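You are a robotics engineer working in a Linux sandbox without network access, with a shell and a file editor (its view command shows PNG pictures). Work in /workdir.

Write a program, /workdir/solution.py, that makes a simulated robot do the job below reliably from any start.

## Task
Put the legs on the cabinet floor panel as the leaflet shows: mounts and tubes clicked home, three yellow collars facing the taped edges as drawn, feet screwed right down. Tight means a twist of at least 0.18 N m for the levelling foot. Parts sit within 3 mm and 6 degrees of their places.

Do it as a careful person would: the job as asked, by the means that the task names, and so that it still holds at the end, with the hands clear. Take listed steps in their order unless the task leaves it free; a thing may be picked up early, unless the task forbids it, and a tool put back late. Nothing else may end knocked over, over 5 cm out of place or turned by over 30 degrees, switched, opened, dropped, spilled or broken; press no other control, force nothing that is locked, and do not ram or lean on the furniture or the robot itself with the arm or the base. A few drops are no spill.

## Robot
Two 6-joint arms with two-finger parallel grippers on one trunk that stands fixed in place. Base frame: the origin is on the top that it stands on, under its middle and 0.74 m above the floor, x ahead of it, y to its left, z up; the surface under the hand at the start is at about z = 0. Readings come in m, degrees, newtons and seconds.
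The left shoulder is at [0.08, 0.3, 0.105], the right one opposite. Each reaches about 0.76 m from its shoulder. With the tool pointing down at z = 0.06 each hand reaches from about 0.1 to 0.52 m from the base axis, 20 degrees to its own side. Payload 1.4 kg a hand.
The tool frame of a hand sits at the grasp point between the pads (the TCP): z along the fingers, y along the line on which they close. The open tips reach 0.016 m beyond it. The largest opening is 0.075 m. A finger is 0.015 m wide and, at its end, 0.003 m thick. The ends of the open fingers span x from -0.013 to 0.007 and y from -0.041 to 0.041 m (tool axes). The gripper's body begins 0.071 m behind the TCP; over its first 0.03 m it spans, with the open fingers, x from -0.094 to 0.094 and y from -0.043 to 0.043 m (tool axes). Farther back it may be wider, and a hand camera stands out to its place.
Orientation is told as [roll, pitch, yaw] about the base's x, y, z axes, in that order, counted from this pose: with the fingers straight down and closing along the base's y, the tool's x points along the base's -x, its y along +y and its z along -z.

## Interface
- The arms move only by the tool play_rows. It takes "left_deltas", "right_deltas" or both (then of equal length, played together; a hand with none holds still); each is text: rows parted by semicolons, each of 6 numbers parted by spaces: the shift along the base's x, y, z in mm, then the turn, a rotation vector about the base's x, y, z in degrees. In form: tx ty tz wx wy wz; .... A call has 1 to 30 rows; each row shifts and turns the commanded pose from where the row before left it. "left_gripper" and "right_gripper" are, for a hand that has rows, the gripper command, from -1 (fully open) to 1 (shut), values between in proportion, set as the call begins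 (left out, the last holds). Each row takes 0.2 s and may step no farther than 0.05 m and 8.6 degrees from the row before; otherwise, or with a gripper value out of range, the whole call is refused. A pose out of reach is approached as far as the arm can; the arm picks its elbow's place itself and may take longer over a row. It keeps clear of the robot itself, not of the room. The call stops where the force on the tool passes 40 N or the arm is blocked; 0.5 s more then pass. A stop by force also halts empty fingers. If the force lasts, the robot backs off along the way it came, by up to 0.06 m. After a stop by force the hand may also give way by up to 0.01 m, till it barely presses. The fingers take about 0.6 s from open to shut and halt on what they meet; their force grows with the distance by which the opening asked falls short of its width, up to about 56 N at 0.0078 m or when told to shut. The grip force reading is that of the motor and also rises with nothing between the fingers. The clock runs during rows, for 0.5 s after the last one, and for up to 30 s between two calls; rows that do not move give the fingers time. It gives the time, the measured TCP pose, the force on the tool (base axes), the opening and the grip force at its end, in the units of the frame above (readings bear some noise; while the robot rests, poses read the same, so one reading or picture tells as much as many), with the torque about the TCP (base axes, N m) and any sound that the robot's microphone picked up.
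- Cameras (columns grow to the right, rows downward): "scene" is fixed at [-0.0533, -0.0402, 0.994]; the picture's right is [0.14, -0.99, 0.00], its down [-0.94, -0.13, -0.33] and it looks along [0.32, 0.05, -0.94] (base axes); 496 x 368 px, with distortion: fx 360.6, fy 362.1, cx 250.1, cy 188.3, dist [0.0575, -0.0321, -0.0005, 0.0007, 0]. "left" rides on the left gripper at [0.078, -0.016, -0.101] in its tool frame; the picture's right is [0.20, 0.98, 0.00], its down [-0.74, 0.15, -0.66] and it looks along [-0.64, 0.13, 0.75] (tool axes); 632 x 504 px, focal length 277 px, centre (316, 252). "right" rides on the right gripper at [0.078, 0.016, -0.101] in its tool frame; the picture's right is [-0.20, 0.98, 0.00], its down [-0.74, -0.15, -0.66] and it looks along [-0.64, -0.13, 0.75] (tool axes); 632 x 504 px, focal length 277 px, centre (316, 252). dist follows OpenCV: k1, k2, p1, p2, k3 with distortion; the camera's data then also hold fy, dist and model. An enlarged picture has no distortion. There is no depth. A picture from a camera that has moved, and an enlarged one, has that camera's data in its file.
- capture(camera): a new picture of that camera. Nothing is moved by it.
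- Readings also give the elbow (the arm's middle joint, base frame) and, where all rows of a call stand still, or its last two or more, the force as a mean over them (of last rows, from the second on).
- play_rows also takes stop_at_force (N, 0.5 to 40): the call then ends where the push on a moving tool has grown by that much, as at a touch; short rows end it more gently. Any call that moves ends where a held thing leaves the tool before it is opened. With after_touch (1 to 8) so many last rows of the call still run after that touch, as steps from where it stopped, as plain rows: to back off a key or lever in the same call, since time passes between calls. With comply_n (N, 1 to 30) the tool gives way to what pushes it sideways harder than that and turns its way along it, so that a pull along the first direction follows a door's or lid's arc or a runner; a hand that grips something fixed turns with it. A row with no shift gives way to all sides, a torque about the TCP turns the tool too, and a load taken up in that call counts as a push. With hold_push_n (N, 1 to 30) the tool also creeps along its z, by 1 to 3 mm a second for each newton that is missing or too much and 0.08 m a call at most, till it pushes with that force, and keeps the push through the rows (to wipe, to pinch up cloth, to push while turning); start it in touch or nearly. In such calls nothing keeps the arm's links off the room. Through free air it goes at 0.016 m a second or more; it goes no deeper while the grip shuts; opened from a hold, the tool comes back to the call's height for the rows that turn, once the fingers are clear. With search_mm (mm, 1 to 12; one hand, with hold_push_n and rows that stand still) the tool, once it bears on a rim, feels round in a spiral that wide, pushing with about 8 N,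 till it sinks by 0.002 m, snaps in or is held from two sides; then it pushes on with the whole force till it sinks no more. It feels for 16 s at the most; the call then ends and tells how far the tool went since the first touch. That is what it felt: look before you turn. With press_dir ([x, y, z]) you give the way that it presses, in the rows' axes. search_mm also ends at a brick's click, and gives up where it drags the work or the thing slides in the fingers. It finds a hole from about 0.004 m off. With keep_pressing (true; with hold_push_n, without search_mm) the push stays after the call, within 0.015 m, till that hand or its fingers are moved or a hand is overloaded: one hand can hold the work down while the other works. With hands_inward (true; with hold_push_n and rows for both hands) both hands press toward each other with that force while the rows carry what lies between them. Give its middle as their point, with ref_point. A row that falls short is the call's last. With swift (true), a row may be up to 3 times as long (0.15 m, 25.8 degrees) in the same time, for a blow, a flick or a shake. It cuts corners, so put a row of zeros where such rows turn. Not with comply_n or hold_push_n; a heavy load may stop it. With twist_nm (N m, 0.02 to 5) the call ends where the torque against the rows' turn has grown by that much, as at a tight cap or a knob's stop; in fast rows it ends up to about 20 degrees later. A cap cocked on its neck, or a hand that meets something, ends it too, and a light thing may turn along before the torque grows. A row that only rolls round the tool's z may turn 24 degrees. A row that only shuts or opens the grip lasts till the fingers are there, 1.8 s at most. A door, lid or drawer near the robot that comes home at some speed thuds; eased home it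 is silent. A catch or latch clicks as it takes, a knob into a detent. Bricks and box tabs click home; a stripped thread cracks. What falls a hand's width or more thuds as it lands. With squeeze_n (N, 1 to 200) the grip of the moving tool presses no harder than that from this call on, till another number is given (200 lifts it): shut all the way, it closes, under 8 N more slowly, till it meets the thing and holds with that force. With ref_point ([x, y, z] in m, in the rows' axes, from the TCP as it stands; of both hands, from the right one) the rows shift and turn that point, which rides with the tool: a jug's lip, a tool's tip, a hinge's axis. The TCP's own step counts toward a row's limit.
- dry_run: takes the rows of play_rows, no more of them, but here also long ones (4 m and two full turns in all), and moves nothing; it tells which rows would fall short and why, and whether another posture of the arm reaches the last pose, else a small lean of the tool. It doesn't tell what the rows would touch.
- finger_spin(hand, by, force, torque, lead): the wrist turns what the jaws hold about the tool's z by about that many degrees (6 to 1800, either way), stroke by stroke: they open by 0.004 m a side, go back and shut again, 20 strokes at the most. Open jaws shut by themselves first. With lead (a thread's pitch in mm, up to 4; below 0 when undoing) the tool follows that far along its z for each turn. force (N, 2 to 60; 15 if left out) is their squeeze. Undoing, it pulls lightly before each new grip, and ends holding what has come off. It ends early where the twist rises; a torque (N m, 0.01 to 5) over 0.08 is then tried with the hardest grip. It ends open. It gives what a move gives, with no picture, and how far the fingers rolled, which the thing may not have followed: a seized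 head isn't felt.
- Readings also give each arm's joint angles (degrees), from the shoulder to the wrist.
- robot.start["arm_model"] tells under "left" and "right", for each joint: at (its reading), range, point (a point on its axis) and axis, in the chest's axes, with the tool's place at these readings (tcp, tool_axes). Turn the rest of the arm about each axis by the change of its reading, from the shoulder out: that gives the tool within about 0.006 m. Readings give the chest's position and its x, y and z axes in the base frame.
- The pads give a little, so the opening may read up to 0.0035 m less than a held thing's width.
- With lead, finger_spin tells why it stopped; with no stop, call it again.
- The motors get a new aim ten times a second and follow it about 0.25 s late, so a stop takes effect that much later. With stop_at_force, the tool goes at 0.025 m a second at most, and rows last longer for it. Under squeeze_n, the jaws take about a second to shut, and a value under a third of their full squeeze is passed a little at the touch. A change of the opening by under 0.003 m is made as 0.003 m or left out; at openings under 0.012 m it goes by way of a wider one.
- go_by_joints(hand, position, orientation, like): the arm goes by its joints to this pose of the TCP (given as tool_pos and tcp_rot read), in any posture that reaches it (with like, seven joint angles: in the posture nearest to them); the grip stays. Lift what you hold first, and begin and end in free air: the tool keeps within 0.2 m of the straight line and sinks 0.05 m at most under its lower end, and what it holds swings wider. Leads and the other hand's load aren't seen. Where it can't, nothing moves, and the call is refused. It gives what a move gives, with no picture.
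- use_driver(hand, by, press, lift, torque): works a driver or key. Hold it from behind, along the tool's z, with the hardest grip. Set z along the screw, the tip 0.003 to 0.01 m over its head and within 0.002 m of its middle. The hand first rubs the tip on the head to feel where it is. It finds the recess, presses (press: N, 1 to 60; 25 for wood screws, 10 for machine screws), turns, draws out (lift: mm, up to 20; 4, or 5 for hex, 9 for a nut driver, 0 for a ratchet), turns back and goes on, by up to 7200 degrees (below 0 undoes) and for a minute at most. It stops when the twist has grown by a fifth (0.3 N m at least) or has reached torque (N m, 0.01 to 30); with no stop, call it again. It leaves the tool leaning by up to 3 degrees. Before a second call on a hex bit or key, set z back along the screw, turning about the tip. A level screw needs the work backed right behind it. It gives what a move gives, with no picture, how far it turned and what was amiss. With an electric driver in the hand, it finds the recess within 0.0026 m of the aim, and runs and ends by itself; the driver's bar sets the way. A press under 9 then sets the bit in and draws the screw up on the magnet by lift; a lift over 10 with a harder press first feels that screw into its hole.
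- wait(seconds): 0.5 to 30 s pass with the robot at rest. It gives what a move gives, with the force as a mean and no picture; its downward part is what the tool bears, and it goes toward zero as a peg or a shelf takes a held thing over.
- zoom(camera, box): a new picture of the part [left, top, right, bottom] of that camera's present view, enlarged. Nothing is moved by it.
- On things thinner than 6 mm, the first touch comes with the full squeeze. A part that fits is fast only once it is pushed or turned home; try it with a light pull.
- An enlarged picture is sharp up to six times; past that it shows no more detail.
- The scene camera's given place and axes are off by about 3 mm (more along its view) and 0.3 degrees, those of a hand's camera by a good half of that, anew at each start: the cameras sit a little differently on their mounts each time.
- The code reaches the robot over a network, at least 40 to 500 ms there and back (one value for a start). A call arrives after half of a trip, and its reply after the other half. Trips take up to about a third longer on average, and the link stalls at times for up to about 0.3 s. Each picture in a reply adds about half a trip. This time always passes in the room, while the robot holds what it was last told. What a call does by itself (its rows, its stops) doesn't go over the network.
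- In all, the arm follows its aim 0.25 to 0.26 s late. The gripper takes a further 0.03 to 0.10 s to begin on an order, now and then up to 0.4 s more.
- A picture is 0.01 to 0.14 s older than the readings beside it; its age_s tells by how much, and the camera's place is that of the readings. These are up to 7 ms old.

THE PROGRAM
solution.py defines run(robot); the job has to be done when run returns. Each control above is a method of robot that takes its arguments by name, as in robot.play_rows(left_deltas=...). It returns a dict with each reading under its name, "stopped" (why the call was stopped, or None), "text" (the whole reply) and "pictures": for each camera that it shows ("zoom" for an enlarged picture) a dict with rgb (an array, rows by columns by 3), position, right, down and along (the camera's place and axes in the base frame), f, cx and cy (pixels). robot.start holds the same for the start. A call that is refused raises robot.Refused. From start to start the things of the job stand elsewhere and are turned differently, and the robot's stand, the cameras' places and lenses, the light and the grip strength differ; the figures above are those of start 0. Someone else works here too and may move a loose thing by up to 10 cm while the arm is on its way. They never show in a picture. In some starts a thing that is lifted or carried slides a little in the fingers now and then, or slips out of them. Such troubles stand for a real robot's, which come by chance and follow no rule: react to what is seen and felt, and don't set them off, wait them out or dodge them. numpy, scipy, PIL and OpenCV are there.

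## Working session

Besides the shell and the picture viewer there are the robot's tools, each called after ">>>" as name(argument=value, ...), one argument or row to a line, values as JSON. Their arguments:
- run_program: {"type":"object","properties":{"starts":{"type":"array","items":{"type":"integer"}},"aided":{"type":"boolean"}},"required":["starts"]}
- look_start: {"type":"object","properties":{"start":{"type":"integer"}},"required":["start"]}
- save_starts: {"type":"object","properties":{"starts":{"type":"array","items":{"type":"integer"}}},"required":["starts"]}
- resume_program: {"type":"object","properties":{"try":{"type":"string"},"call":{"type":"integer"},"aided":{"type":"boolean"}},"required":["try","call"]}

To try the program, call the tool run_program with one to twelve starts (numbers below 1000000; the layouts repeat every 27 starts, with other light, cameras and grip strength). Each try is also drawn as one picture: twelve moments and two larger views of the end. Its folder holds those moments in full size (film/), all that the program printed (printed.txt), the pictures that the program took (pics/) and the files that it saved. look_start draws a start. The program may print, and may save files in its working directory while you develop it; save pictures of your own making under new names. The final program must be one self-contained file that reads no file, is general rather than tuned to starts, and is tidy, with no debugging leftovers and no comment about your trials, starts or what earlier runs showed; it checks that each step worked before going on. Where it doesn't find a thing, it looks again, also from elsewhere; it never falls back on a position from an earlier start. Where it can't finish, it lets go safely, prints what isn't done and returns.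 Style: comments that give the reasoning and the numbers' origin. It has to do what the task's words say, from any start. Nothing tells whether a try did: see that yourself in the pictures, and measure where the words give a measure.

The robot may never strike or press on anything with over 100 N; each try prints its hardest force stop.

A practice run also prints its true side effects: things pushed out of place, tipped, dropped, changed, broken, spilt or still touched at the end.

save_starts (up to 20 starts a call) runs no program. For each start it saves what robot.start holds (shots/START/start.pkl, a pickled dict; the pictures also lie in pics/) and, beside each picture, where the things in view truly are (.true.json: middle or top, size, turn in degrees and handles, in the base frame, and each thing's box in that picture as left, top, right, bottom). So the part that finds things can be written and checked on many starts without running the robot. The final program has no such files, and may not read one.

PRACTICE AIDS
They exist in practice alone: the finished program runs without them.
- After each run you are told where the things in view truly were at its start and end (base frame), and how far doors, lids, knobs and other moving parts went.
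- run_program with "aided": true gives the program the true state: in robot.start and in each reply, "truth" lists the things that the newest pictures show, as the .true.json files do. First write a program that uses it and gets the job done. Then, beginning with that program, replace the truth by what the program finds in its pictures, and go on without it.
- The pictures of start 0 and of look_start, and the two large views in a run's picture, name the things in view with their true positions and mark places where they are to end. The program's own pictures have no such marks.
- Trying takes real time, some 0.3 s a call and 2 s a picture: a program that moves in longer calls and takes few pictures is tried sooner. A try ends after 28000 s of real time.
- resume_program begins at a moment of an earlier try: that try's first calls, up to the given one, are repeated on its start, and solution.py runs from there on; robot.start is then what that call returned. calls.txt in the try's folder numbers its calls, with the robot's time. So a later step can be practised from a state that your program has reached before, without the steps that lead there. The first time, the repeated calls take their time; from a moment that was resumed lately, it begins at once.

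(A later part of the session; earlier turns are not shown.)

```bash
cd /workdir; cat dev/a_geom.py dev/b_kin.py
```

```text
import collections
import contextlib
import itertools
import re

import cv2
import numpy as np
from scipy.optimize import least_squares
from scipy.spatial.transform import Rotation

UP = np.array([0.0, 0.0, 1.0])
TOOL_DOWN = np.diag([-1.0, 1.0, -1.0])    # tool axes at roll = pitch = yaw = 0


def rot(vector):
    """Rotation matrix of a rotation vector (radians)."""
    return cv2.Rodrigues(np.asarray(vector, float))[0]


def rotvec(matrix):
    return Rotation.from_matrix(matrix).as_rotvec()


def about_z(degrees):
    return rot([0.0, 0.0, np.radians(degrees)])


def wrap(degrees, period=360.0):
    return (degrees + period / 2) % period - period / 2


def heading(vector):
    return np.degrees(np.arctan2(vector[1], vector[0]))


def norm(vector):
    return float(np.linalg.norm(vector))


def angle_about(axis, a, b):
    """The turn (radians) about the axis from direction a to direction b."""
    across = [axis[1] * a[2] - axis[2] * a[1], axis[2] * a[0] - axis[0] * a[2], axis[0] * a[1] - axis[1] * a[0]]
    return np.arctan2(b @ across, a @ b - (a @ axis) * (b @ axis))


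class Pose:
    """A rigid frame: origin p and axes R (as columns)."""

    def __init__(self, p=(0, 0, 0), R=None):
        self.p = np.array(p, float)
        self.R = np.eye(3) if R is None else np.array(R, float)

    def __mul__(self, other):
        return Pose(self.p + self.R @ other.p, self.R @ other.R)

    def __call__(self, points):
        return np.asarray(points, float) @ self.R.T + self.p

    def inv(self):
        return Pose(-self.R.T @ self.p, self.R.T)

    def shifted(self, shift):
        return Pose(self.p + shift, self.R)

    def raised(self, height):
        return Pose(self.p + height * UP, self.R)

    def nudged(self, twist):
        """Shifted by twist[:3] and turned about its own origin by twist[3:], both in base axes."""
        return Pose(self.p + twist[:3], rot(twist[3:]) @ self.R)

    def twist_to(self, other):
        return np.r_[other.p - self.p, rotvec(other.R @ self.R.T)]

    def turned_about(self, point, turn):
        return Pose(point + turn @ (self.p - point), turn @ self.R)

    @property
    def yaw(self):
        return heading(self.R[:, 0])

    @property
    def tilt(self):
        return np.degrees(np.arccos(np.clip(self.R[2, 2], -1, 1)))


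def flat_pose(x, y, z, yaw=0.0):
    return Pose((x, y, z), about_z(yaw))


def tool_pose(point, azimuth, lean):
    """Fingers leaning from straight down toward the azimuth; the pads stay upright."""
    return Pose(point, about_z(azimuth) @ rot([0.0, -np.radians(lean), 0.0]) @ TOOL_DOWN)


class View:
    """A picture without distortion, with the camera's corrected pose (right, down, along)."""

    def __init__(self, picture, fix=Pose()):
        self.rgb = np.ascontiguousarray(picture["rgb"])
        self.f = float(picture["f"])
        self.centre = np.array([picture["cx"], picture["cy"]], float)
        axes = np.array([picture["right"], picture["down"], picture["along"]], float).T
        self.given = Pose(picture["position"], Rotation.from_matrix(axes).as_matrix())
        self.pose = fix * self.given
        self.size = np.array(self.rgb.shape[1::-1])
        self.shades, self.masks = {}, {}
        self.hidden = np.zeros(self.rgb.shape[:2], np.uint8)    # 1 where the robot is in the way

    def project(self, points, pose=None):
        pose = pose or self.pose
        local = (np.asarray(points, float) - pose.p) @ pose.R
        return local[..., :2] / np.maximum(local[..., 2:], 1e-3) * self.f + self.centre

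    def depth(self, points):
        return (points - self.pose.p) @ self.pose.R[:, 2]

    def scale(self, point):
        """Pixels a metre at a point; nothing of interest is nearer than the fingertips."""
        return self.f / max(self.depth(point), 0.12)

    def rays(self, pixels):
        flat = (np.asarray(pixels, float) - self.centre) / self.f
        return np.concatenate([flat, np.ones(flat.shape[:-1] + (1,))], -1) @ self.pose.R.T

    def on_plane(self, pixels, z):
        rays = self.rays(pixels)
        return self.pose.p + rays * (z - self.pose.p[2]) / np.minimum(rays[..., 2:], -1e-3)

    def inside(self, pixels, border=2):
        return np.all((pixels > border) & (pixels < self.size - 1 - border), axis=-1)


JOINTS = [0, 1, 3, 4, 5, 6]    # the third of the seven readings is a joint that this arm lacks


class Kinematics:
    """The nominal arm of robot.start["arm_model"] and its errors, learnt from pictures."""

    # Errors: 6 joint offsets, 4 sags (rad per N m, joints 2 to 5), 6 backlashes, the arm's
    # stand (shift, tilt) and the camera's seat (shift, turn). Means and spreads are those of
    # hand-camera measurements of this arm; the seat's are the ones that the manual gives.
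    ERROR_MEAN = np.r_[np.zeros(6), np.radians([0.04, 0.08, 0.24, 0.28]),
                       np.radians([-0.13, -0.01, -0.01, 0, -0.06, -0.04]),
                       0, 0, 0, 0, np.radians(-0.9), 0, np.zeros(6)]
    ERROR_SPREAD = np.r_[np.radians([1.0, 0.7, 0.7, 2.0, 2.0, 3.0]), np.radians([0.03, 0.06, 0.08, 0.2]),
                         np.radians([0.03] * 6), 0.02, 0.012, 0.005, np.radians([0.4, 0.4, 0.6]),
                         [0.002] * 3, np.radians([0.17] * 3)]

    def __init__(self, model, chest):
        self.q0 = np.radians(model["at"])[JOINTS]
        self.limits = np.radians(model["range"])[JOINTS]
        self.points = np.array(model["point"])[JOINTS] + chest
        self.axes = np.array(model["axis"])[JOINTS]
        self.axes /= np.linalg.norm(self.axes, axis=1)[:, None]
        axes = Rotation.from_matrix(np.array(model["tool_axes"]).T).as_matrix()
        self.home = Pose(np.array(model["tcp"]) + chest, axes)
        self.base = self.points[0]
        self.cross = self.points[5] + self.axes[5] * ((self.points[4] - self.points[5]) @ self.axes[5])
        self.errors = self.ERROR_MEAN.copy()
        self.jaws = Pose()    # the middle between the pads lies up to 2.5 mm beside the TCP that is read

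    def forward(self, q):
        """The tool's pose, and each joint's axis and a point on it."""
        R, t = np.eye(3), np.zeros(3)
        axes, points = np.empty((6, 3)), np.empty((6, 3))
        for i in range(6):
            axes[i], points[i] = R @ self.axes[i], R @ self.points[i] + t
            R = R @ rot(self.axes[i] * (q[i] - self.q0[i]))
            t = points[i] - R @ self.points[i]
        return Pose(R @ self.home.p + t, R @ self.home.R), axes, points

    def inverse(self, pose):
        """Joint angles for a pose as the motors read it (elbow up), or None.

        Joints 2 to 4 are parallel, and the last two axes meet in the arm's plane."""
        (spin, pitch, _, _, swing, roll), (_, shoulder, elbow, wrist, _, _) = self.axes, self.points
        target = (pose * self.home.inv())(self.cross)
        d1 = angle_about(spin, self.cross - self.base, target - self.base)
        back = rot(-spin * d1)
        turn = back @ pose.R @ self.home.R.T
        d234 = angle_about(pitch, roll, turn @ roll)
        tipped = rot(pitch * d234)
        d5 = angle_about(swing, roll, tipped.T @ turn @ roll)
        d6 = angle_about(roll, swing, rot(-swing * d5) @ tipped.T @ turn @ swing)
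        span = self.base + back @ (target - self.base) - tipped @ (self.cross - wrist) - shoulder
        upper, fore = elbow - shoulder, wrist - elbow
        cosine = (span @ span - upper @ upper - fore @ fore) / (2 * norm(upper) * norm(fore))
        if abs(cosine) > 1:
            return None
        d3 = np.arccos(cosine) - angle_about(pitch, upper, fore)
        d2 = angle_about(pitch, upper + rot(pitch * d3) @ fore, span)
        return self.q0 + wrap(np.array([d1, d2, d3, d234 - d2 - d3, d5, d6]), 2 * np.pi)

    def jacobian(self, q):
        tool, axes, points = self.forward(q)
        return np.vstack([np.cross(axes, tool.p - points).T, axes.T])

    def margin(self, q):
        """Degrees to the nearest joint limit."""
        if q is None:
            return -np.inf
        return np.degrees(min((q - self.limits[:, 0]).min(), (self.limits[:, 1] - q).min()))

    def gravity_torques(self, q):
        """From rough link masses (kg); only the shape matters, the sag factors are fitted."""
        tool, axes, at = self.forward(q)
        centres = np.array([(at[1] + at[2]) / 2, (at[2] + at[3]) / 2, (at[3] + at[4]) / 2, at[5],
                            tool.p - 0.11 * tool.R[:, 2]])
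        weights = 9.81 * np.array([1.4, 1.0, 0.45, 0.4, 0.6])
        torques = np.zeros(6)
        for i in range(1, 6):
            moment = weights[i - 1:] @ (centres[i - 1:] - at[i])
            torques[i] = axes[i, 1] * moment[0] - axes[i, 0] * moment[1]
        return torques

    def correction(self, q, direction, errors=None, torques=None):
        """The motion that takes the tool from where it is read to where it is."""
        e = self.errors if errors is None else errors
        torques = self.gravity_torques(q) if torques is None else torques
        bend = e[:6] + e[10:16] * direction
        bend[1:5] += e[6:10] * torques[1:5]
        stand = Pose().turned_about(self.base, rot(e[19:22])).shifted(e[16:19])
        return stand * self.forward(q + bend)[0] * self.forward(q)[0].inv()

    def camera_seat(self, errors=None):
        e = self.errors if errors is None else errors
        return Pose(e[22:25], rot(e[25:28]))

    def solve(self, pose):
        """Joint readings at which the tool truly has this pose, or None."""
        pose = pose * self.jaws.inv()
        q = self.inverse(pose)
        for _ in range(2):
            if q is not None:
                q = self.inverse(self.correction(q, 0.0).inv() * pose)
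        return q

    def true_pose(self, q):
        return self.correction(q, 0.0) * self.forward(q)[0] * self.jaws

    def calibrate(self, shots):
        """Fit the errors to shots: (q, direction, given camera pose, seen pose, its weights).

        Returns each shot's misfit in standard deviations."""
        torques = [self.gravity_torques(shot[0]) for shot in shots]

        def misfit(x):
            e = self.ERROR_MEAN + x * self.ERROR_SPREAD
            seat = self.camera_seat(e)
            return np.concatenate([weights @ seen.twist_to(self.correction(q, direction, e, torque) * given * seat)
                                   for (q, direction, given, seen, weights), torque in zip(shots, torques)])

        x, trust = (self.errors - self.ERROR_MEAN) / self.ERROR_SPREAD, np.ones(6 * len(shots))
        for _ in range(3):
            misses = misfit(x)
            rows = np.array([misfit(x + 0.01 * unit) - misses for unit in np.eye(len(x))]).T / 0.01
            for _ in range(4):    # a shot that disagrees with the others loses its weight
                step = np.linalg.solve(rows.T * trust @ rows + np.eye(len(x)), -rows.T * trust @ misses - x)
                sizes = np.sqrt(((misses + rows @ step).reshape(-1, 6) ** 2).mean(axis=1))
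                trust = np.repeat(1 / (1 + (sizes / 2) ** 2), 6)
            x = x + step
        self.errors = self.ERROR_MEAN + x * self.ERROR_SPREAD
        return sizes
```

```bash
cd /workdir; cat dev/h_plan.py
```

```text
# How each kind is held and where it goes. Lengths in m, from the part's origin or the table.
#   grasp: the TCP's height on the part; the fingertips, 0.016 beyond it, then clear what is below.
#   opening: about 0.01 a side more than its width.   width: what the fingers read on it.
#   turns: the tool's azimuths on it that meet round, bare wall.   period: its symmetry.
#   seat: its height when home.   entry: how far above home it meets the rim that it goes into.
#   push: the force (N) that the arm should be good for there; catches take 17 to 28 N.
Handling = collections.namedtuple("Handling", "grasp opening width turns period seat entry push")
HANDLING = {
    "mount": Handling(0.035, 0.062, 0.0422, list(range(0, 360, 10)), 90, 0.009, 0.009, 32),
    "tube": Handling(0.092, 0.054, 0.0343, list(range(0, 360, 10)), 10, 0.022, 0.022, 32),
    "collar": Handling(0.0195, 0.062, 0.0415, [a + b for a in (0, 180) for b in range(-30, 31, 10)], 360, 0.084, 0.042, 8),
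    "foot": Handling(0.036, 0.072, 0.0525, list(range(0, 360, 10)), 10, 0.1, 0.026, 16),
}
# As the leaflet draws it: the two collars at the FRONT tape face it, the far one at the END tape faces that.
COLLAR_YAWS = {0: 90.0, 2: 0.0, 3: 0.0}
LEANS = (-30, -20, -10, 0, 8, 15, 20, 25, 30, 35, 42, 50)
HOVER = 0.04      # from this far above its grasp the open fingers clear any part's top
# (x, y, radius, top) of the arms' shoulders, the camera's pole and its foot.
ROBOT_POSTS = [(0.06, 0.3, 0.035, 0.12), (0.06, -0.3, 0.035, 0.12), (0, 0, 0.025, 1.0), (0, 0, 0.048, 0.06)]

Move = collections.namedtuple("Move", "cost arm part grasp goal leg")


def filled(box):
    """Points at most 15 mm apart throughout a solid with two rings of four corners."""
    corners = box[[0, 1, 3, 2, 4, 5, 7, 6]].reshape(2, 2, 2, 3)
    for axis in range(3):
        low, high = np.take(corners, 0, axis), np.take(corners, 1, axis)
        corners = np.linspace(low, high, int(np.linalg.norm(high - low, axis=-1).max() / 0.015) + 2, axis=axis)
    return corners.reshape(-1, 3)


def hand_points(arm, gap):
    """The fingers, the gripper's body, the wrist and the camera, in the tool's frame."""
    wrist, camera = prism(rectangle(-35, 35, -35, 35), -190, -130), prism(rectangle(-19, 19, -19, 19), -34, 4)
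    return np.vstack([filled(box) for box in hand_solids(gap) + [wrist, arm.lens_place(camera)]])


def posts_of(part):
    """Upright cylinders (x, y, radius, top) that hold a part."""
    x, y, _ = part.middle()
    base, top = part.pose.p[2], part.pose.p[2] + HEIGHTS[part.kind]
    return {"mount": [(x, y, 0.036, base + 0.013), (x, y, 0.023, top)], "tube": [(x, y, 0.021, top)],
            "collar": [(x, y, 0.03, top)], "foot": [(x, y, 0.027, top)]}[part.kind]


def shortfall(have, want, unit):
    return (max(want - have, 0.0) / unit) ** 2


class Bench:
    """What is known of the table: the panel, the parts on it and off it, and other things."""

    def __init__(self, panel):
        self.panel = panel
        self.fitted = [{} for _ in LEG_PLACES]    # for each leg, kind: pose in the panel's frame
        self.loose = []
        self.clutter = np.zeros((len(MAP_X), len(MAP_Y)))
        self.setbacks = []    # (arm's side, tool pose, cost) of stances that didn't work

    def seat(self, kind, leg):
        yaw = COLLAR_YAWS[leg] if kind == "collar" else 0.0
        return self.panel * flat_pose(*LEG_PLACES[leg, :2], HANDLING[kind].seat - PANEL_TOP, yaw)

    def height(self, kind, leg):
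        """How far (m) a fitted part stands above its place."""
        return self.fitted[leg][kind].p[2] + PANEL_TOP - HANDLING[kind].seat

    def upright(self, kind, leg):
        """A fitted part's pose, taken to be on the leg's axis; only a collar's turn matters."""
        turn = self.fitted[leg][kind].yaw - COLLAR_YAWS[leg] if kind == "collar" else 0.0
        return self.seat(kind, leg) * flat_pose(0, 0, self.height(kind, leg), turn)

    def open_legs(self, kind):
        return [leg for leg in (COLLAR_YAWS if kind == "collar" else range(4)) if kind not in self.fitted[leg]]

    def fitted_parts(self, but_leg=None):
        return [Part(kind, self.panel * pose) for leg, parts in enumerate(self.fitted) if leg != but_leg
                for kind, pose in parts.items()]

    def pieces(self):
        """The panel with all that is fitted to it, as pieces in its own frame, from the back to the front."""
        solids = {"black": [], "yellow": []}
        for leg, parts in enumerate(self.fitted):
            if not parts:
                solids["black"] += [prism(circle(1000 * HOLE_RADIUS, *1000 * hole[:2]), 0, 0) for hole in HOLES[4 * leg:4 * leg + 4]]
            for kind, pose in parts.items():    # a mount's pegs are out of sight
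                solids[COLOURS[kind]] += [pose(solid) for solid in SHAPES[kind][:2 if kind == "mount" else None]]
        return [("white", [PANEL_FACE])] + [piece for piece in solids.items() if piece[1]]

    def posts(self, but_part=None, but_leg=None):
        parts = [part for part in self.loose if part is not but_part] + self.fitted_parts(but_leg)
        return np.array(ROBOT_POSTS + [post for part in parts for post in posts_of(part)])

    def clearance(self, points, posts, floor_weight=1.0):
        """How far (m) the points stay from what is known, and how far above what may be there."""
        aside = np.hypot(points[:, 0, None] - posts[:, 0], points[:, 1, None] - posts[:, 1]) - posts[:, 2]
        local = self.panel.inv()(points)
        known = min(np.maximum(aside, points[:, 2, None] - posts[:, 3]).min(), floor_weight * points[:, 2].min(),
                    np.maximum(np.abs(local[:, :2]).max(1) - PANEL_SHAPE.max(), floor_weight * local[:, 2]).min())
        cells = np.clip(np.round((points[:, :2] - [MAP_X[0], MAP_Y[0]]) / CELL).astype(int), 0, np.array(self.clutter.shape) - 1)
        heights = self.clutter[cells[:, 0], cells[:, 1]]
        return known, np.where(heights > 0, points[:, 2] - heights, 1.0).min()

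    def stance_cost(self, arm, pose, rise, points, posts, push=0):
        """How awkward it is to push (N) with the tool at a pose and to work up to rise above it; inf if it can't be."""
        # The top is tried a little farther out, to leave room for corrections.
        top = pose.raised(rise).shifted(about_z(arm.azimuth(pose.p)) @ [0.008, 0, 0])
        if min(arm.kin.margin(arm.kin.inverse(end)) for end in (top, pose)) < -5:
            return np.inf
        # Heights over the table are known better than distances aside, and a touch there is harmless.
        known, unknown = self.clearance(pose(points), posts, floor_weight=5.0)
        if known < 0.002:
            return np.inf
        low = arm.kin.solve(pose)
        margin = min(arm.kin.margin(low), arm.kin.margin(arm.kin.solve(top)))
        own = arm.own_clearance(low) if margin > 2 else -1.0
        if own < 0:
            return np.inf
        # The other arm stands at the mirror image of this one's stand, and the robot keeps up to 0.11 m from it.
        other = np.linalg.norm((pose(BODY_EDGE) - arm.kin.base * [1, -1, 1])[:, :2], axis=1).min()
        setbacks = sum(cost for side, tried, cost in self.setbacks if side == arm.side and norm(pose.p - tried.p) < 0.015
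                       and norm(pose.twist_to(tried)[3:]) < 0.25)
        return (shortfall(margin, 10, 6) + shortfall(own, 0.012, 0.004) + shortfall(other, 0.11, 0.02)
                + shortfall(known, 0.013, 0.005) + min(shortfall(unknown, 0.005, 0.01), 8.0) + setbacks
                + (shortfall(arm.strength(low, pose.p, push), push, push / 5) if push else 0.0))

    def stances(self, arms, kind, pose, rise, posts, turns=range(0, 360, 10), push=0):
        """Costs of holding a part at a pose, by arm, lean and tens of degrees of azimuth on the part."""
        costs = np.full((len(arms), len(LEANS), 36), np.inf)
        for a, arm in enumerate(arms):
            points = hand_points(arm, HANDLING[kind].opening)
            for turn in turns if norm(pose.p - arm.kin.base) < 0.68 else ():
                askew = abs(wrap(pose.yaw + turn - arm.azimuth(pose.p)))
                for b, lean in enumerate(LEANS if askew < 115 else ()):
                    cost = self.stance_cost(arm, pose * grasp_on(kind, turn, lean), rise, points, posts, push)
                    costs[a, b, turn // 10] = cost + (lean / 35) ** 2 + (askew / 80) ** 2
        return costs

    def resting_places(self, part):
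        """Where a part could be set down on the way: on the panel between the legs, or on bare mat."""
        places = [self.panel([x, y, 0]) for x in (-0.08, -0.04, 0, 0.04) for y in (-0.08, -0.04, 0, 0.04, 0.08)
                  if min(abs(x), abs(y)) < 0.02]
        places += [self.panel([x, y, -PANEL_TOP]) for x in np.arange(-0.13, 0.1, 0.06) for y in (-0.19, 0.19)]
        places += [self.panel([-0.19, y, -PANEL_TOP]) for y in (-0.1, -0.05, 0, 0.05)] + [part.pose.p]
        ring, posts = np.c_[circle(0.038, count=12), np.full(12, 0.01)], self.posts(part)
        return [place for place in places if min(self.clearance(place + ring, posts, 5.0)) > 0.003]

    def next_move(self, arms, kind):
        """The best move toward fitting the parts of a kind, or None."""
        handling = HANDLING[kind]
        parts, legs = [part for part in self.loose if part.kind == kind], self.open_legs(kind)
        ribs = np.array([2.0 * over_rib(kind, turn) for turn in range(0, 360, 10)])
        takes = [self.stances(arms, kind, part.pose, HOVER, self.posts(part), handling.turns) + ribs for part in parts]
        puts = [self.stances(arms, kind, self.seat(kind, leg), handling.entry + 0.012, self.posts(but_leg=leg), push=handling.push)
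                for leg in legs]

        def move(take, put, part, goal, leg):
            cost, (a, b, turn, more) = cheapest(take, put, handling)
            return Move(cost, arms[a], part, grasp_on(kind, turn, LEANS[b]), goal * flat_pose(0, 0, 0, more), leg)

        direct = {(i, j): move(takes[i], puts[j], parts[i], self.seat(kind, leg), leg)
                  for i in range(len(parts)) for j, leg in enumerate(legs)}
        if not direct:
            return None
        # Parts are dealt to legs so that few need a second move, and the easiest goes first.
        count = min(len(parts), len(legs))
        deals = [list(zip(some, order)) for some in itertools.combinations(range(len(parts)), count)
                 for order in itertools.permutations(range(len(legs)), count)]
        deal = min(deals, key=lambda pairs: sum(min(direct[pair].cost, 9.0) for pair in pairs))
        best = min((direct[pair] for pair in deal), key=lambda found: found.cost)
        if best.cost > 5.0:    # else no two moves would be better
            for i, j in deal:
                for place in self.resting_places(parts[i]):
                    rests = self.stances(arms, kind, Pose(place), HOVER, self.posts(parts[i]), range(0, 360, 10))
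                    for yaw in range(0, handling.period, 10):
                        rest = np.roll(rests, -yaw // 10, axis=2)
                        first = move(takes[i], rest, parts[i], flat_pose(*place, yaw), None)
                        cost = first.cost + cheapest(rest, puts[j], handling)[0] + 2.0
                        if cost < best.cost:
                            best = first._replace(cost=cost)
                if best.cost < 8.0:
                    break
        return best if np.isfinite(best.cost) else None

    def route(self, arm, goal, points, posts, lowest):
        """Postures up, across and down to a pose, at the height that keeps the points clearest."""
        def column(pose, start):
            postures = [start]
            for height in np.arange(0.02, 0.3 - pose.p[2], 0.02):
                posture = arm.within_reach(pose.raised(height))
                if posture is None:
                    break
                postures.append(posture)
            return postures

        end = arm.within_reach(goal, 1.0)
        if end is None:
            return None
        up, down, best = column(arm.pose, arm.posture()), column(goal, end), (np.inf, None)
        for height in np.arange(lowest, 0.3, 0.02):
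            rise, fall = (postures[:max(round((height - pose.p[2]) / 0.02), 0) + 1]
                          for postures, pose in ((up, arm.pose), (down, goal)))
            across = arm.between(rise[-1], fall[-1])
            # On the way the arm trails and sags by up to 0.015 m.
            gaps = [self.clearance(arm.kin.true_pose(q)(points), posts) for q in across]
            cost = 3 * height + max(shortfall(known, 0.03, 0.01) + min(shortfall(unknown, 0.02, 0.02), 4) for known, unknown in gaps)
            if cost < best[0] and min(known for known, _ in gaps) > 0:
                best = (cost, (rise[1:], across, fall[-2::-1] if len(fall) > 1 else []))
            if cost < 3 * height + 0.05:
                break
        return best[1]


def over_rib(kind, turn):
    """A mount has ribs on its diagonals, up to 0.012 m below its rim."""
    return kind == "mount" and abs(wrap(turn, 90)) > 10


def grasp_on(kind, turn, lean):
    """The tool's pose in the part's frame."""
    return tool_pose((0, 0, HANDLING[kind].grasp + 0.006 * over_rib(kind, turn)), turn, lean)


def cheapest(take, put, handling):
    """The least cost of one grasp at both ends, and its arm, lean, turn and the part's extra turn."""
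    extras = range(0, 360, handling.period)
    turns = np.array(handling.turns) // 10 % 36
    costs = np.array([(take + np.roll(put, -extra // 10, axis=2))[:, :, turns] for extra in extras])
    e, a, b, k = np.unravel_index(costs.argmin(), costs.shape)
    return costs.min(), (a, b, 10 * turns[k], extras[e])
```

```bash
cd /workdir; sed -n 1,330p dev/i_job.py
```

```text
TALLEST = 0.11    # a tube, with a little to spare
# Looks at the panel's holes: m back and aside from its middle, height, turn and lean. They
# spread as widely as the work on the panel does, so that the fitted errors hold there.
CALIBRATION_LOOKS = [(0.06, 0, 0.2, 0, 16), (0.08, 0.06, 0.17, -35, 10), (0.02, 0.09, 0.19, -55, 25), (0, 0, 0.22, 0, 25),
                     (0.03, -0.09, 0.19, 55, 25), (0.08, -0.06, 0.17, 35, 10), (0.12, 0, 0.15, 0, 0), (0.05, 0, 0.15, 0, 30)]
# Looks round the table: the TCP's azimuth (outward) and distance from the arm's stand, and the
# tool's turn. The second set is for when something is still missing.
SURVEY_LOOKS = [[(-60, 0.28, 0), (-30, 0.25, 75), (-10, 0.24, 0)],
                [(-45, 0.24, -70), (-35, 0.4, 0), (-5, 0.38, 0), (5, 0.25, 95), (5, 0.25, -90)]]
# Aims (mm, along and across the camera's view) for a part that is to drop in. The view is
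# least sure along itself, and the chamfers take up a good millimetre.
AIMS = [(0, 0), (1.5, 0), (-1.5, 0), (0, 0), (0, 1.5), (0, -1.5), (3, 0), (-3, 0), (0, 0), (2, 2), (-2, -2), (2, -2), (-2, 2)]
PITCH, THREAD = 0.003, 0.009    # the foot's thread is right-handed and three turns long
FREE_TURN = 1048    # degrees that a foot runs freely; it begins to bind at 1066 and stops at 1080
# 3 N sideways at a leg's top lever its mount out of the catch; under this push (N) it takes over 8.
STEADYING = 14
MOST_STEPS, MOST_TROUBLES, MOST_PLANS = 90, 12, 12    # the job takes about 30 steps
SWINGS = (20, 30, 40, 50, 60, 70)    # degrees to either side that a stroke on a foot may take


class Job:
    def __init__(self, robot):
        self.link = Link(robot)
        self.arms = [Arm(self.link, side, robot.start) for side in ("left", "right")]
        self.whole_scene, self.scene_fix = View(robot.start["pictures"]["scene"]), Pose()
        self.bench = Bench(flat_pose(0.32, 0.09, PANEL_TOP))
        self.bench.clutter += TALLEST
        self.turned = [0.0] * 4    # the degrees by which each foot has been screwed in
        self.tight, self.aligned = set(), set()    # legs whose foot is tight, whose collar was seen to be right
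        self.prepared, self.last_leg = False, 0
        self.doubts = set()

    # Getting about

    def travel(self, arm, goal, gap=None):
        """Go up, across and down to a pose; the fingers take the gap on the way across."""
        points, lowest = hand_points(arm, max(arm.gap, gap or 0)), 0.17    # an empty hand passes over everything
        if arm.part:
            points, lowest = np.vstack([points, arm.hold(np.vstack(SHAPES[arm.part.kind])[::3])]), min(arm.pose.p[2], goal.p[2])
        route = self.bench.route(arm, goal, points, self.bench.posts(arm.part), lowest)
        if route is None:
            raise Trouble("there is no clear way")
        rise, across, fall = route
        arm.follow(rise)
        arm.follow(across, gap)
        if fall:
            arm.settle(arm.kin.true_pose(across[-1]), 0.004)
            arm.follow(fall)

    def park(self, arm):
        """Up and to its own side, but not beyond the mat, where other things stand."""
        pose = tool_pose((0.27, 0.33 * arm.outward, 0.23), 8 * arm.outward, 22)
        if norm(arm.pose.p - pose.p) > 0.04:
            self.travel(arm, pose)

    def take_turn(self, arm):
        for other in self.arms:
            if other is not arm:
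                self.park(other)

    def gets_to(self, arm, pose, rise):
        """Make room for an arm and ask the robot whether it can take a stance; if not, plans leave that out."""
        self.take_turn(arm)
        if arm.would_reach(pose, rise):
            return True
        self.bench.setbacks.append((arm.side, pose, np.inf))
        return False

    # Looking

    def scene(self, points):
        view = View(self.link.enlarged("scene", self.whole_scene, points, 0.17), self.scene_fix)
        view.hidden = cover(view, [solid for arm in self.arms for solid in arm.links()], 3)
        return view

    def look(self, arm, points=None):
        view = arm.look(points)
        view.hidden |= cover(view, [solid for other in self.arms if other is not arm for solid in other.links()], 3)
        return view

    def find_panel(self):
        """The panel as the scene camera first shows it fixes the frame that all else is measured in."""
        for reach in (0.21, 0.3, 0.4):
            guess = self.bench.panel
            panel = panel_in(self.scene(guess(reach / 0.133 * PANEL_SHAPE)), guess)
            if panel is not None:
                view = self.scene(panel(PANEL_SHAPE))
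                panel = vote_for_panel(view, panel, 0.02, np.arange(-3, 3.1, 0.5))
                match = panel and match_holes(view, panel, 0.02)
                if match:
                    self.bench.panel, self.scene_fix = panel, match[0] * view.given.inv()
                    return
        raise Trouble("the panel isn't to be seen")

    def find_panel_again(self):
        """Look for the panel, with all that is fitted to it, up to 0.12 m from where it was."""
        panel, pieces = self.bench.panel, self.bench.pieces()
        view = self.scene(panel(2 * PANEL_SHAPE))
        steps = np.arange(-0.12, 0.121, 0.006)
        twists = np.array([[x, y, 0, 0, 0, turn] for x in steps for y in steps for turn in np.radians(range(-30, 31, 3))])
        outlines = visible_outlines(view, pieces, panel, np.zeros_like(view.hidden))
        score = np.concatenate([sweep_outline(outlines, panel, some, 0.005) for some in np.array_split(twists, 20)])
        for start in (panel, panel.nudged(twists[score.argmax()])):
            freedom = freedom_about(start, start, (2, 2, 0.01), (0.01, 0.01, 1))
            pose, share, _ = fit_outline([view], pieces, start, freedom, (), (0, 1, 5), 0.0006)
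            log('   panel again', pose.p * 1000, round(pose.yaw, 1), round(share, 2))
            if share > 0.55:
                self.bench.panel = flat_pose(*pose.p[:2], PANEL_TOP, pose.yaw)
                return

    def calibrate(self, arm):
        """Learn an arm's errors from pictures of the panel's holes; returns those pictures."""
        panel, taken, shots = self.bench.panel, [], []
        azimuth = arm.azimuth(panel.p)
        farther = 0.6 * max(norm((panel.p - arm.kin.base)[:2]) - 0.42, 0)

        def add_shot(view, q, direction, reach):
            view.pose = arm.kin.correction(q, direction) * view.given * arm.kin.camera_seat()
            match = match_holes(view, panel, reach)
            if match:
                shots.append((q, direction, view.given, *match))

        for back, aside, height, turn, lean in CALIBRATION_LOOKS:
            point = panel.p + about_z(azimuth) @ [-back - farther, aside, height - PANEL_TOP]
            arm.follow(arm.between(arm.posture(), arm.within_reach(tool_pose(point, azimuth + turn, lean))))
            taken.append((self.look(arm), arm.q, arm.direction))
            add_shot(*taken[-1], 0.06)
            if len(shots) == 1:
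                arm.kin.calibrate(shots)
                arm.note(arm.reply)
        # With the errors roughly known, the holes are found in the pictures that failed at first.
        for _ in range(2):
            if shots:
                misfits = arm.kin.calibrate(shots)
            shots.clear()
            for shot in taken:
                add_shot(*shot, 0.03)
        if len(shots) < 4:
            raise Trouble(f"the {arm.side} camera doesn't make out the holes")
        arm.note(arm.reply)
        log('cal', arm.side, misfits, arm.kin.errors[22:25] * 1000)
        save('shots' + arm.side, None, shots=[(q, d, g.p, g.R, s.p, s.R, w) for q, d, g, s, w in shots])
        return [view for view, _, _ in taken]

    def survey(self, views=()):
        """Find the loose parts and map what else is on the table."""
        bench, views = self.bench, list(views)
        wanted = [kind for kind in HANDLING for _ in bench.open_legs(kind)]
        halves = {arm: bench.panel(prism(rectangle(-260, 280, -40 * arm.outward, 420 * arm.outward), 0, 50)) for arm in self.arms}
        for looks in SURVEY_LOOKS:
            for arm in self.arms:
                self.take_turn(arm)
                views.append(self.scene(halves[arm]))
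                for azimuth, distance, turn in looks:
                    point = arm.kin.base * [1, 1, 0] + about_z(azimuth * arm.outward) @ [distance, 0, 0.19]
                    self.travel(arm, tool_pose(point, (azimuth + turn) * arm.outward, 0), FULL_GAP)
                    views.append(self.look(arm))
                    if (azimuth, distance, turn) == looks[0]:    # the arm now hides other things
                        views.append(self.scene(halves[arm]))
            fitted = solids_of(bench.fitted_parts())
            bench.loose = find_parts(views, wanted, bench.panel, fitted)
            log('survey', len(bench.loose), len(wanted), [(p.kind[0], *np.round(p.pose.p * 1000).astype(int).tolist()) for p in bench.loose])
            if len(bench.loose) == len(wanted):
                break
        save_all('survey', views)
        bench.clutter = clutter_heights(views, solids_of(bench.loose) + [bench.panel(PANEL_SHAPE)])

    def sight_panel(self, arm, leg):
        """The panel's pose as this hand sees it near a leg, and the picture.

        What is left of the arm's errors goes into this pose, and so cancels in the next short move."""
        bench, view = self.bench, self.look(arm)
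        others = solids_of(bench.loose)
        for spread in (2.0, 5.0):
            freedom = freedom_about(bench.panel, bench.seat("mount", leg), (spread, spread, 1), (0.15, 0.15, 0.4 * spread))
            pose, share, length = fit_outline([view], bench.pieces(), bench.panel, freedom, others, (0, 1, 5), 0.0003)
            log('   panel', round(share, 2), round(length, 2), 1000 * (pose(LEG_PLACES[leg]) - bench.panel(LEG_PLACES[leg])), round(pose.yaw - bench.panel.yaw, 2))
            save('panel', view, fits=[(solids, pose) for _, solids in bench.pieces()])
            if share > 0.5 and length > 0.15:
                bench.panel = flat_pose(*pose.p[:2], PANEL_TOP, pose.yaw)
                return pose, view
        raise Trouble("the panel isn't where it was")

    def sight_held(self, arm):
        """Measure how the part lies in the fingers; it may have slid."""
        part = arm.part
        view = self.look(arm, np.vstack(part.solids()))
        # Against a background of its own colour a part has no edge.
        alike = solids_of(other for other in self.bench.fitted_parts() + self.bench.loose
                          if other is not part and COLOURS[other.kind] == COLOURS[part.kind])
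        fits = []
        for spread in (1.5, 4.5):
            freedom = freedom_about(part.pose, arm.pose, (spread, 1.2, spread), (0.7, 1.7 * spread, 0))
            freedom[5] = np.r_[0, 0, 0, part.pose.R[:, 2] * np.radians(3)]
            fits.append(fit_outline([view], part.pieces(), part.pose, freedom, alike, (0, 1, 2, 4)))
            if fits[-1][1] > 0.75:
                break
        pose, share, length = max(fits, key=lambda fit: fit[1])
        log('   held', round(share, 2), round(length, 2), 1000 * (pose.p - part.pose.p) @ arm.pose.R, np.degrees(part.pose.twist_to(pose)[3:]) @ arm.pose.R, 'y', round(1000 * (arm.pose.inv() * pose)([0, 0, HANDLING[part.kind].grasp])[1], 2))
        save('held', view, fits=[(SHAPES[part.kind], pose)])
        if share < 0.4:
            raise Trouble(f"the {part.kind} can't be made out in the fingers")
        if share > 0.8:    # the part's axis marks the middle between the pads
            beside = (arm.pose.inv() * pose)([0, 0, HANDLING[part.kind].grasp])[1]
            arm.kin.jaws = arm.kin.jaws.shifted([0, 0.5 * np.clip(beside, -0.003, 0.003), 0])
            arm.note(arm.reply)
        part.pose, arm.hold = pose, arm.pose.inv() * pose

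    def sight_loose(self, arm, part):
        """Measure a part from close by, and see that the others are still in their places."""
        bench, view = self.bench, self.look(arm)
        everything = bench.loose + bench.fitted_parts()
        others = solids_of(other for other in everything if other is not part)
        freedom = freedom_about(part.pose, part.pose, (3.5, 3.5, 1.5), (0.3, 0.3, 5))
        pose, share, length = fit_outline([view], part.pieces(), part.pose, freedom, others, (0, 1, 5), 0.0002)
        log('   loose', round(share, 2), round(length, 2), 1000 * (pose.p - part.pose.p), round(pose.yaw - part.pose.yaw, 1))
        save('loose', view, fits=[(SHAPES[part.kind], pose)])
        if share < 0.45 or length < 0.05 or is_gone(view, Part(part.kind, pose), others):
            raise Trouble(f"a {part.kind} isn't where it was")
        part.pose = pose
        for picture in (view, self.scene(np.array([other.pose.p for other in everything] + list(bench.panel(PANEL_SHAPE))))):
            for other in bench.loose:
                if other is not part and is_gone(picture, other, solids_of(rest for rest in everything if rest is not other)):
                    save('gone', picture, fits=[(SHAPES[other.kind], other.pose)])
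                    raise Trouble(f"a {other.kind} isn't where it was")

    # Handling

    def pick(self, arm, part, grasp):
        handling = HANDLING[part.kind]
        self.travel(arm, (part.pose * grasp).raised(HOVER), handling.opening)
        for _ in range(3):
            arm.settle((part.pose * grasp).raised(HOVER), 0.003)
            before = part.pose
            self.sight_loose(arm, part)
            if norm(part.pose.p - before.p) < 0.006:
                break
        target = part.pose * grasp
        self.bench.setbacks.append((arm.side, target, 20.0))    # unless it works
        arm.settle(target.raised(HOVER - 0.008), 0.0015)
        arm.line(target, 0.008)
        arm.settle(target, 0.0012, 3)
        # The fingers centre it between them.
        hold = arm.pose.inv() * part.pose
        arm.grip(0)
        log('   grip', arm.gap, arm.force, 1000 * arm.pose.twist_to(target)[:3])
        if abs(arm.gap - handling.width) > 0.004:
            raise Trouble(f"the fingers missed a {part.kind}")
        self.bench.setbacks.pop()
        arm.part, arm.hold = part, hold.shifted([0, -hold(grasp.p)[1], 0])

    def let_go(self, arm):
        opening, arm.part = HANDLING[arm.part.kind].opening, None
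        arm.grip(opening)

    def set_down(self, arm, pose):
        """Stand the held part on the table or the panel."""
        part = arm.part
        self.travel(arm, (pose * arm.hold.inv()).raised(0.025))
        self.sight_held(arm)
        arm.settle((pose * arm.hold.inv()).raised(0.004), 0.0015)
        arm.sink(0.008)
        self.let_go(arm)
        part.pose = flat_pose(*part.pose.p[:2], pose.p[2], part.pose.yaw)

    def insert(self, arm, leg, goal):
        """Lower the held part into its place until it bears; returns how high (m) it stands above home."""
        part, place = arm.part, self.bench.panel.inv() * goal
        entry = HANDLING[part.kind].entry
        self.travel(arm, (goal * arm.hold.inv()).raised(entry + 0.02))
        for attempt, aim in enumerate(AIMS):
            if aim == (0, 0):
                arm.settle((goal * arm.hold.inv()).raised(entry + 0.012), 0.002)
                self.sight_held(arm)
                goal = self.sight_panel(arm, leg)[0] * place
            aside = about_z(heading(arm.pose.R[:, 1]) - 90) @ np.r_[aim, 0] / 1000
            arm.settle((goal * arm.hold.inv()).shifted(aside).raised(entry + 0.003), 0.0008, 5)
            log('   aim', aim, 1000 * (part.pose.p - goal.p))
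            # A thread would jerk a held foot sideways as it takes, so a foot is let go 0.007 m above it.
            lowest = arm.pose.p[2] - (part.pose.p[2] - goal.p[2]) + THREAD + 0.008
            sunk = arm.sink(entry + 0.003, lowest if part.kind == "foot" else 0.0)
            height = part.pose.p[2] - goal.p[2]
            log('   sunk', round(1000 * sunk), 1000 * (part.pose.p - goal.p), arm.force)
            if height < entry - max(0.0045, 0.25 * entry):
                return height
            arm.shift(sunk)
        raise Trouble(f"a {part.kind} doesn't go in")

    def fit(self, arm, leg, goal):
        """Bring the held part home; a foot is only set on its thread."""
        part, bench = arm.part, self.bench
        place, self.last_leg = bench.panel.inv() * goal, leg
        height = self.insert(arm, leg, goal)
        clicks = max(self.link.clicks, self.clicks_due()) + 1
        # From here on it stays where it is, whatever happens.
        arm.part = None
        bench.loose.remove(part)
        bench.fitted[leg][part.kind] = place.raised(THREAD if part.kind == "foot" else 0)
        self.turned[leg] = 0.0
        if part.kind in ("mount", "tube"):
            arm.press(part.pose.p, lambda: self.link.clicks >= clicks)
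        elif part.kind == "collar" and height > 0.002:
            arm.press(part.pose.p, lambda: arm.force[2] > 8)
        log('   home', round(1000 * ((arm.pose * arm.hold).p - goal.p)[2], 1), arm.force, self.link.clicks)
        arm.grip(HANDLING[part.kind].opening)

    def clicks_due(self):
        return sum(kind in parts for parts in self.bench.fitted for kind in ("mount", "tube"))

    def stance_at(self, kind, leg, swings=(0,)):
        """The best arm and grasp for a fitted part, and which of the swings (degrees both ways) it allows."""
        bench, pose = self.bench, self.bench.upright(kind, leg)
        # Where pressing is the whole purpose, the strongest stance is wanted.
        push = 40 if kind in ("mount", "tube") else HANDLING[kind].push
        for _ in range(MOST_PLANS):
            costs = bench.stances(self.arms, kind, pose, 0.025, bench.posts(but_leg=leg), HANDLING[kind].turns, push)
            # A short swing means many grips, and each is a chance to nudge the leg.
            costs = np.array([np.max([np.roll(costs, turn // 10, axis=2) for turn in range(-swing, swing + 1, 10)], axis=0)
                              + 150 / max(swing, 10) for swing in swings])
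            if np.isinf(costs.min()):
                break
            s, a, b, k = np.unravel_index(costs.argmin(), costs.shape)
            log('   stance', self.arms[a].side, LEANS[b], 10 * k, swings[s], round(costs.min(), 1))
            if all(self.gets_to(self.arms[a], pose * grasp_on(kind, 10 * k + turn, LEANS[b]), 0.01) for turn in {-swings[s], swings[s]}):
                return self.arms[a], grasp_on(kind, 10 * k, LEANS[b]), swings[s]
        raise Trouble(f"a {kind} is out of reach")

    def sight_fitted(self, arm, kind, leg):
```

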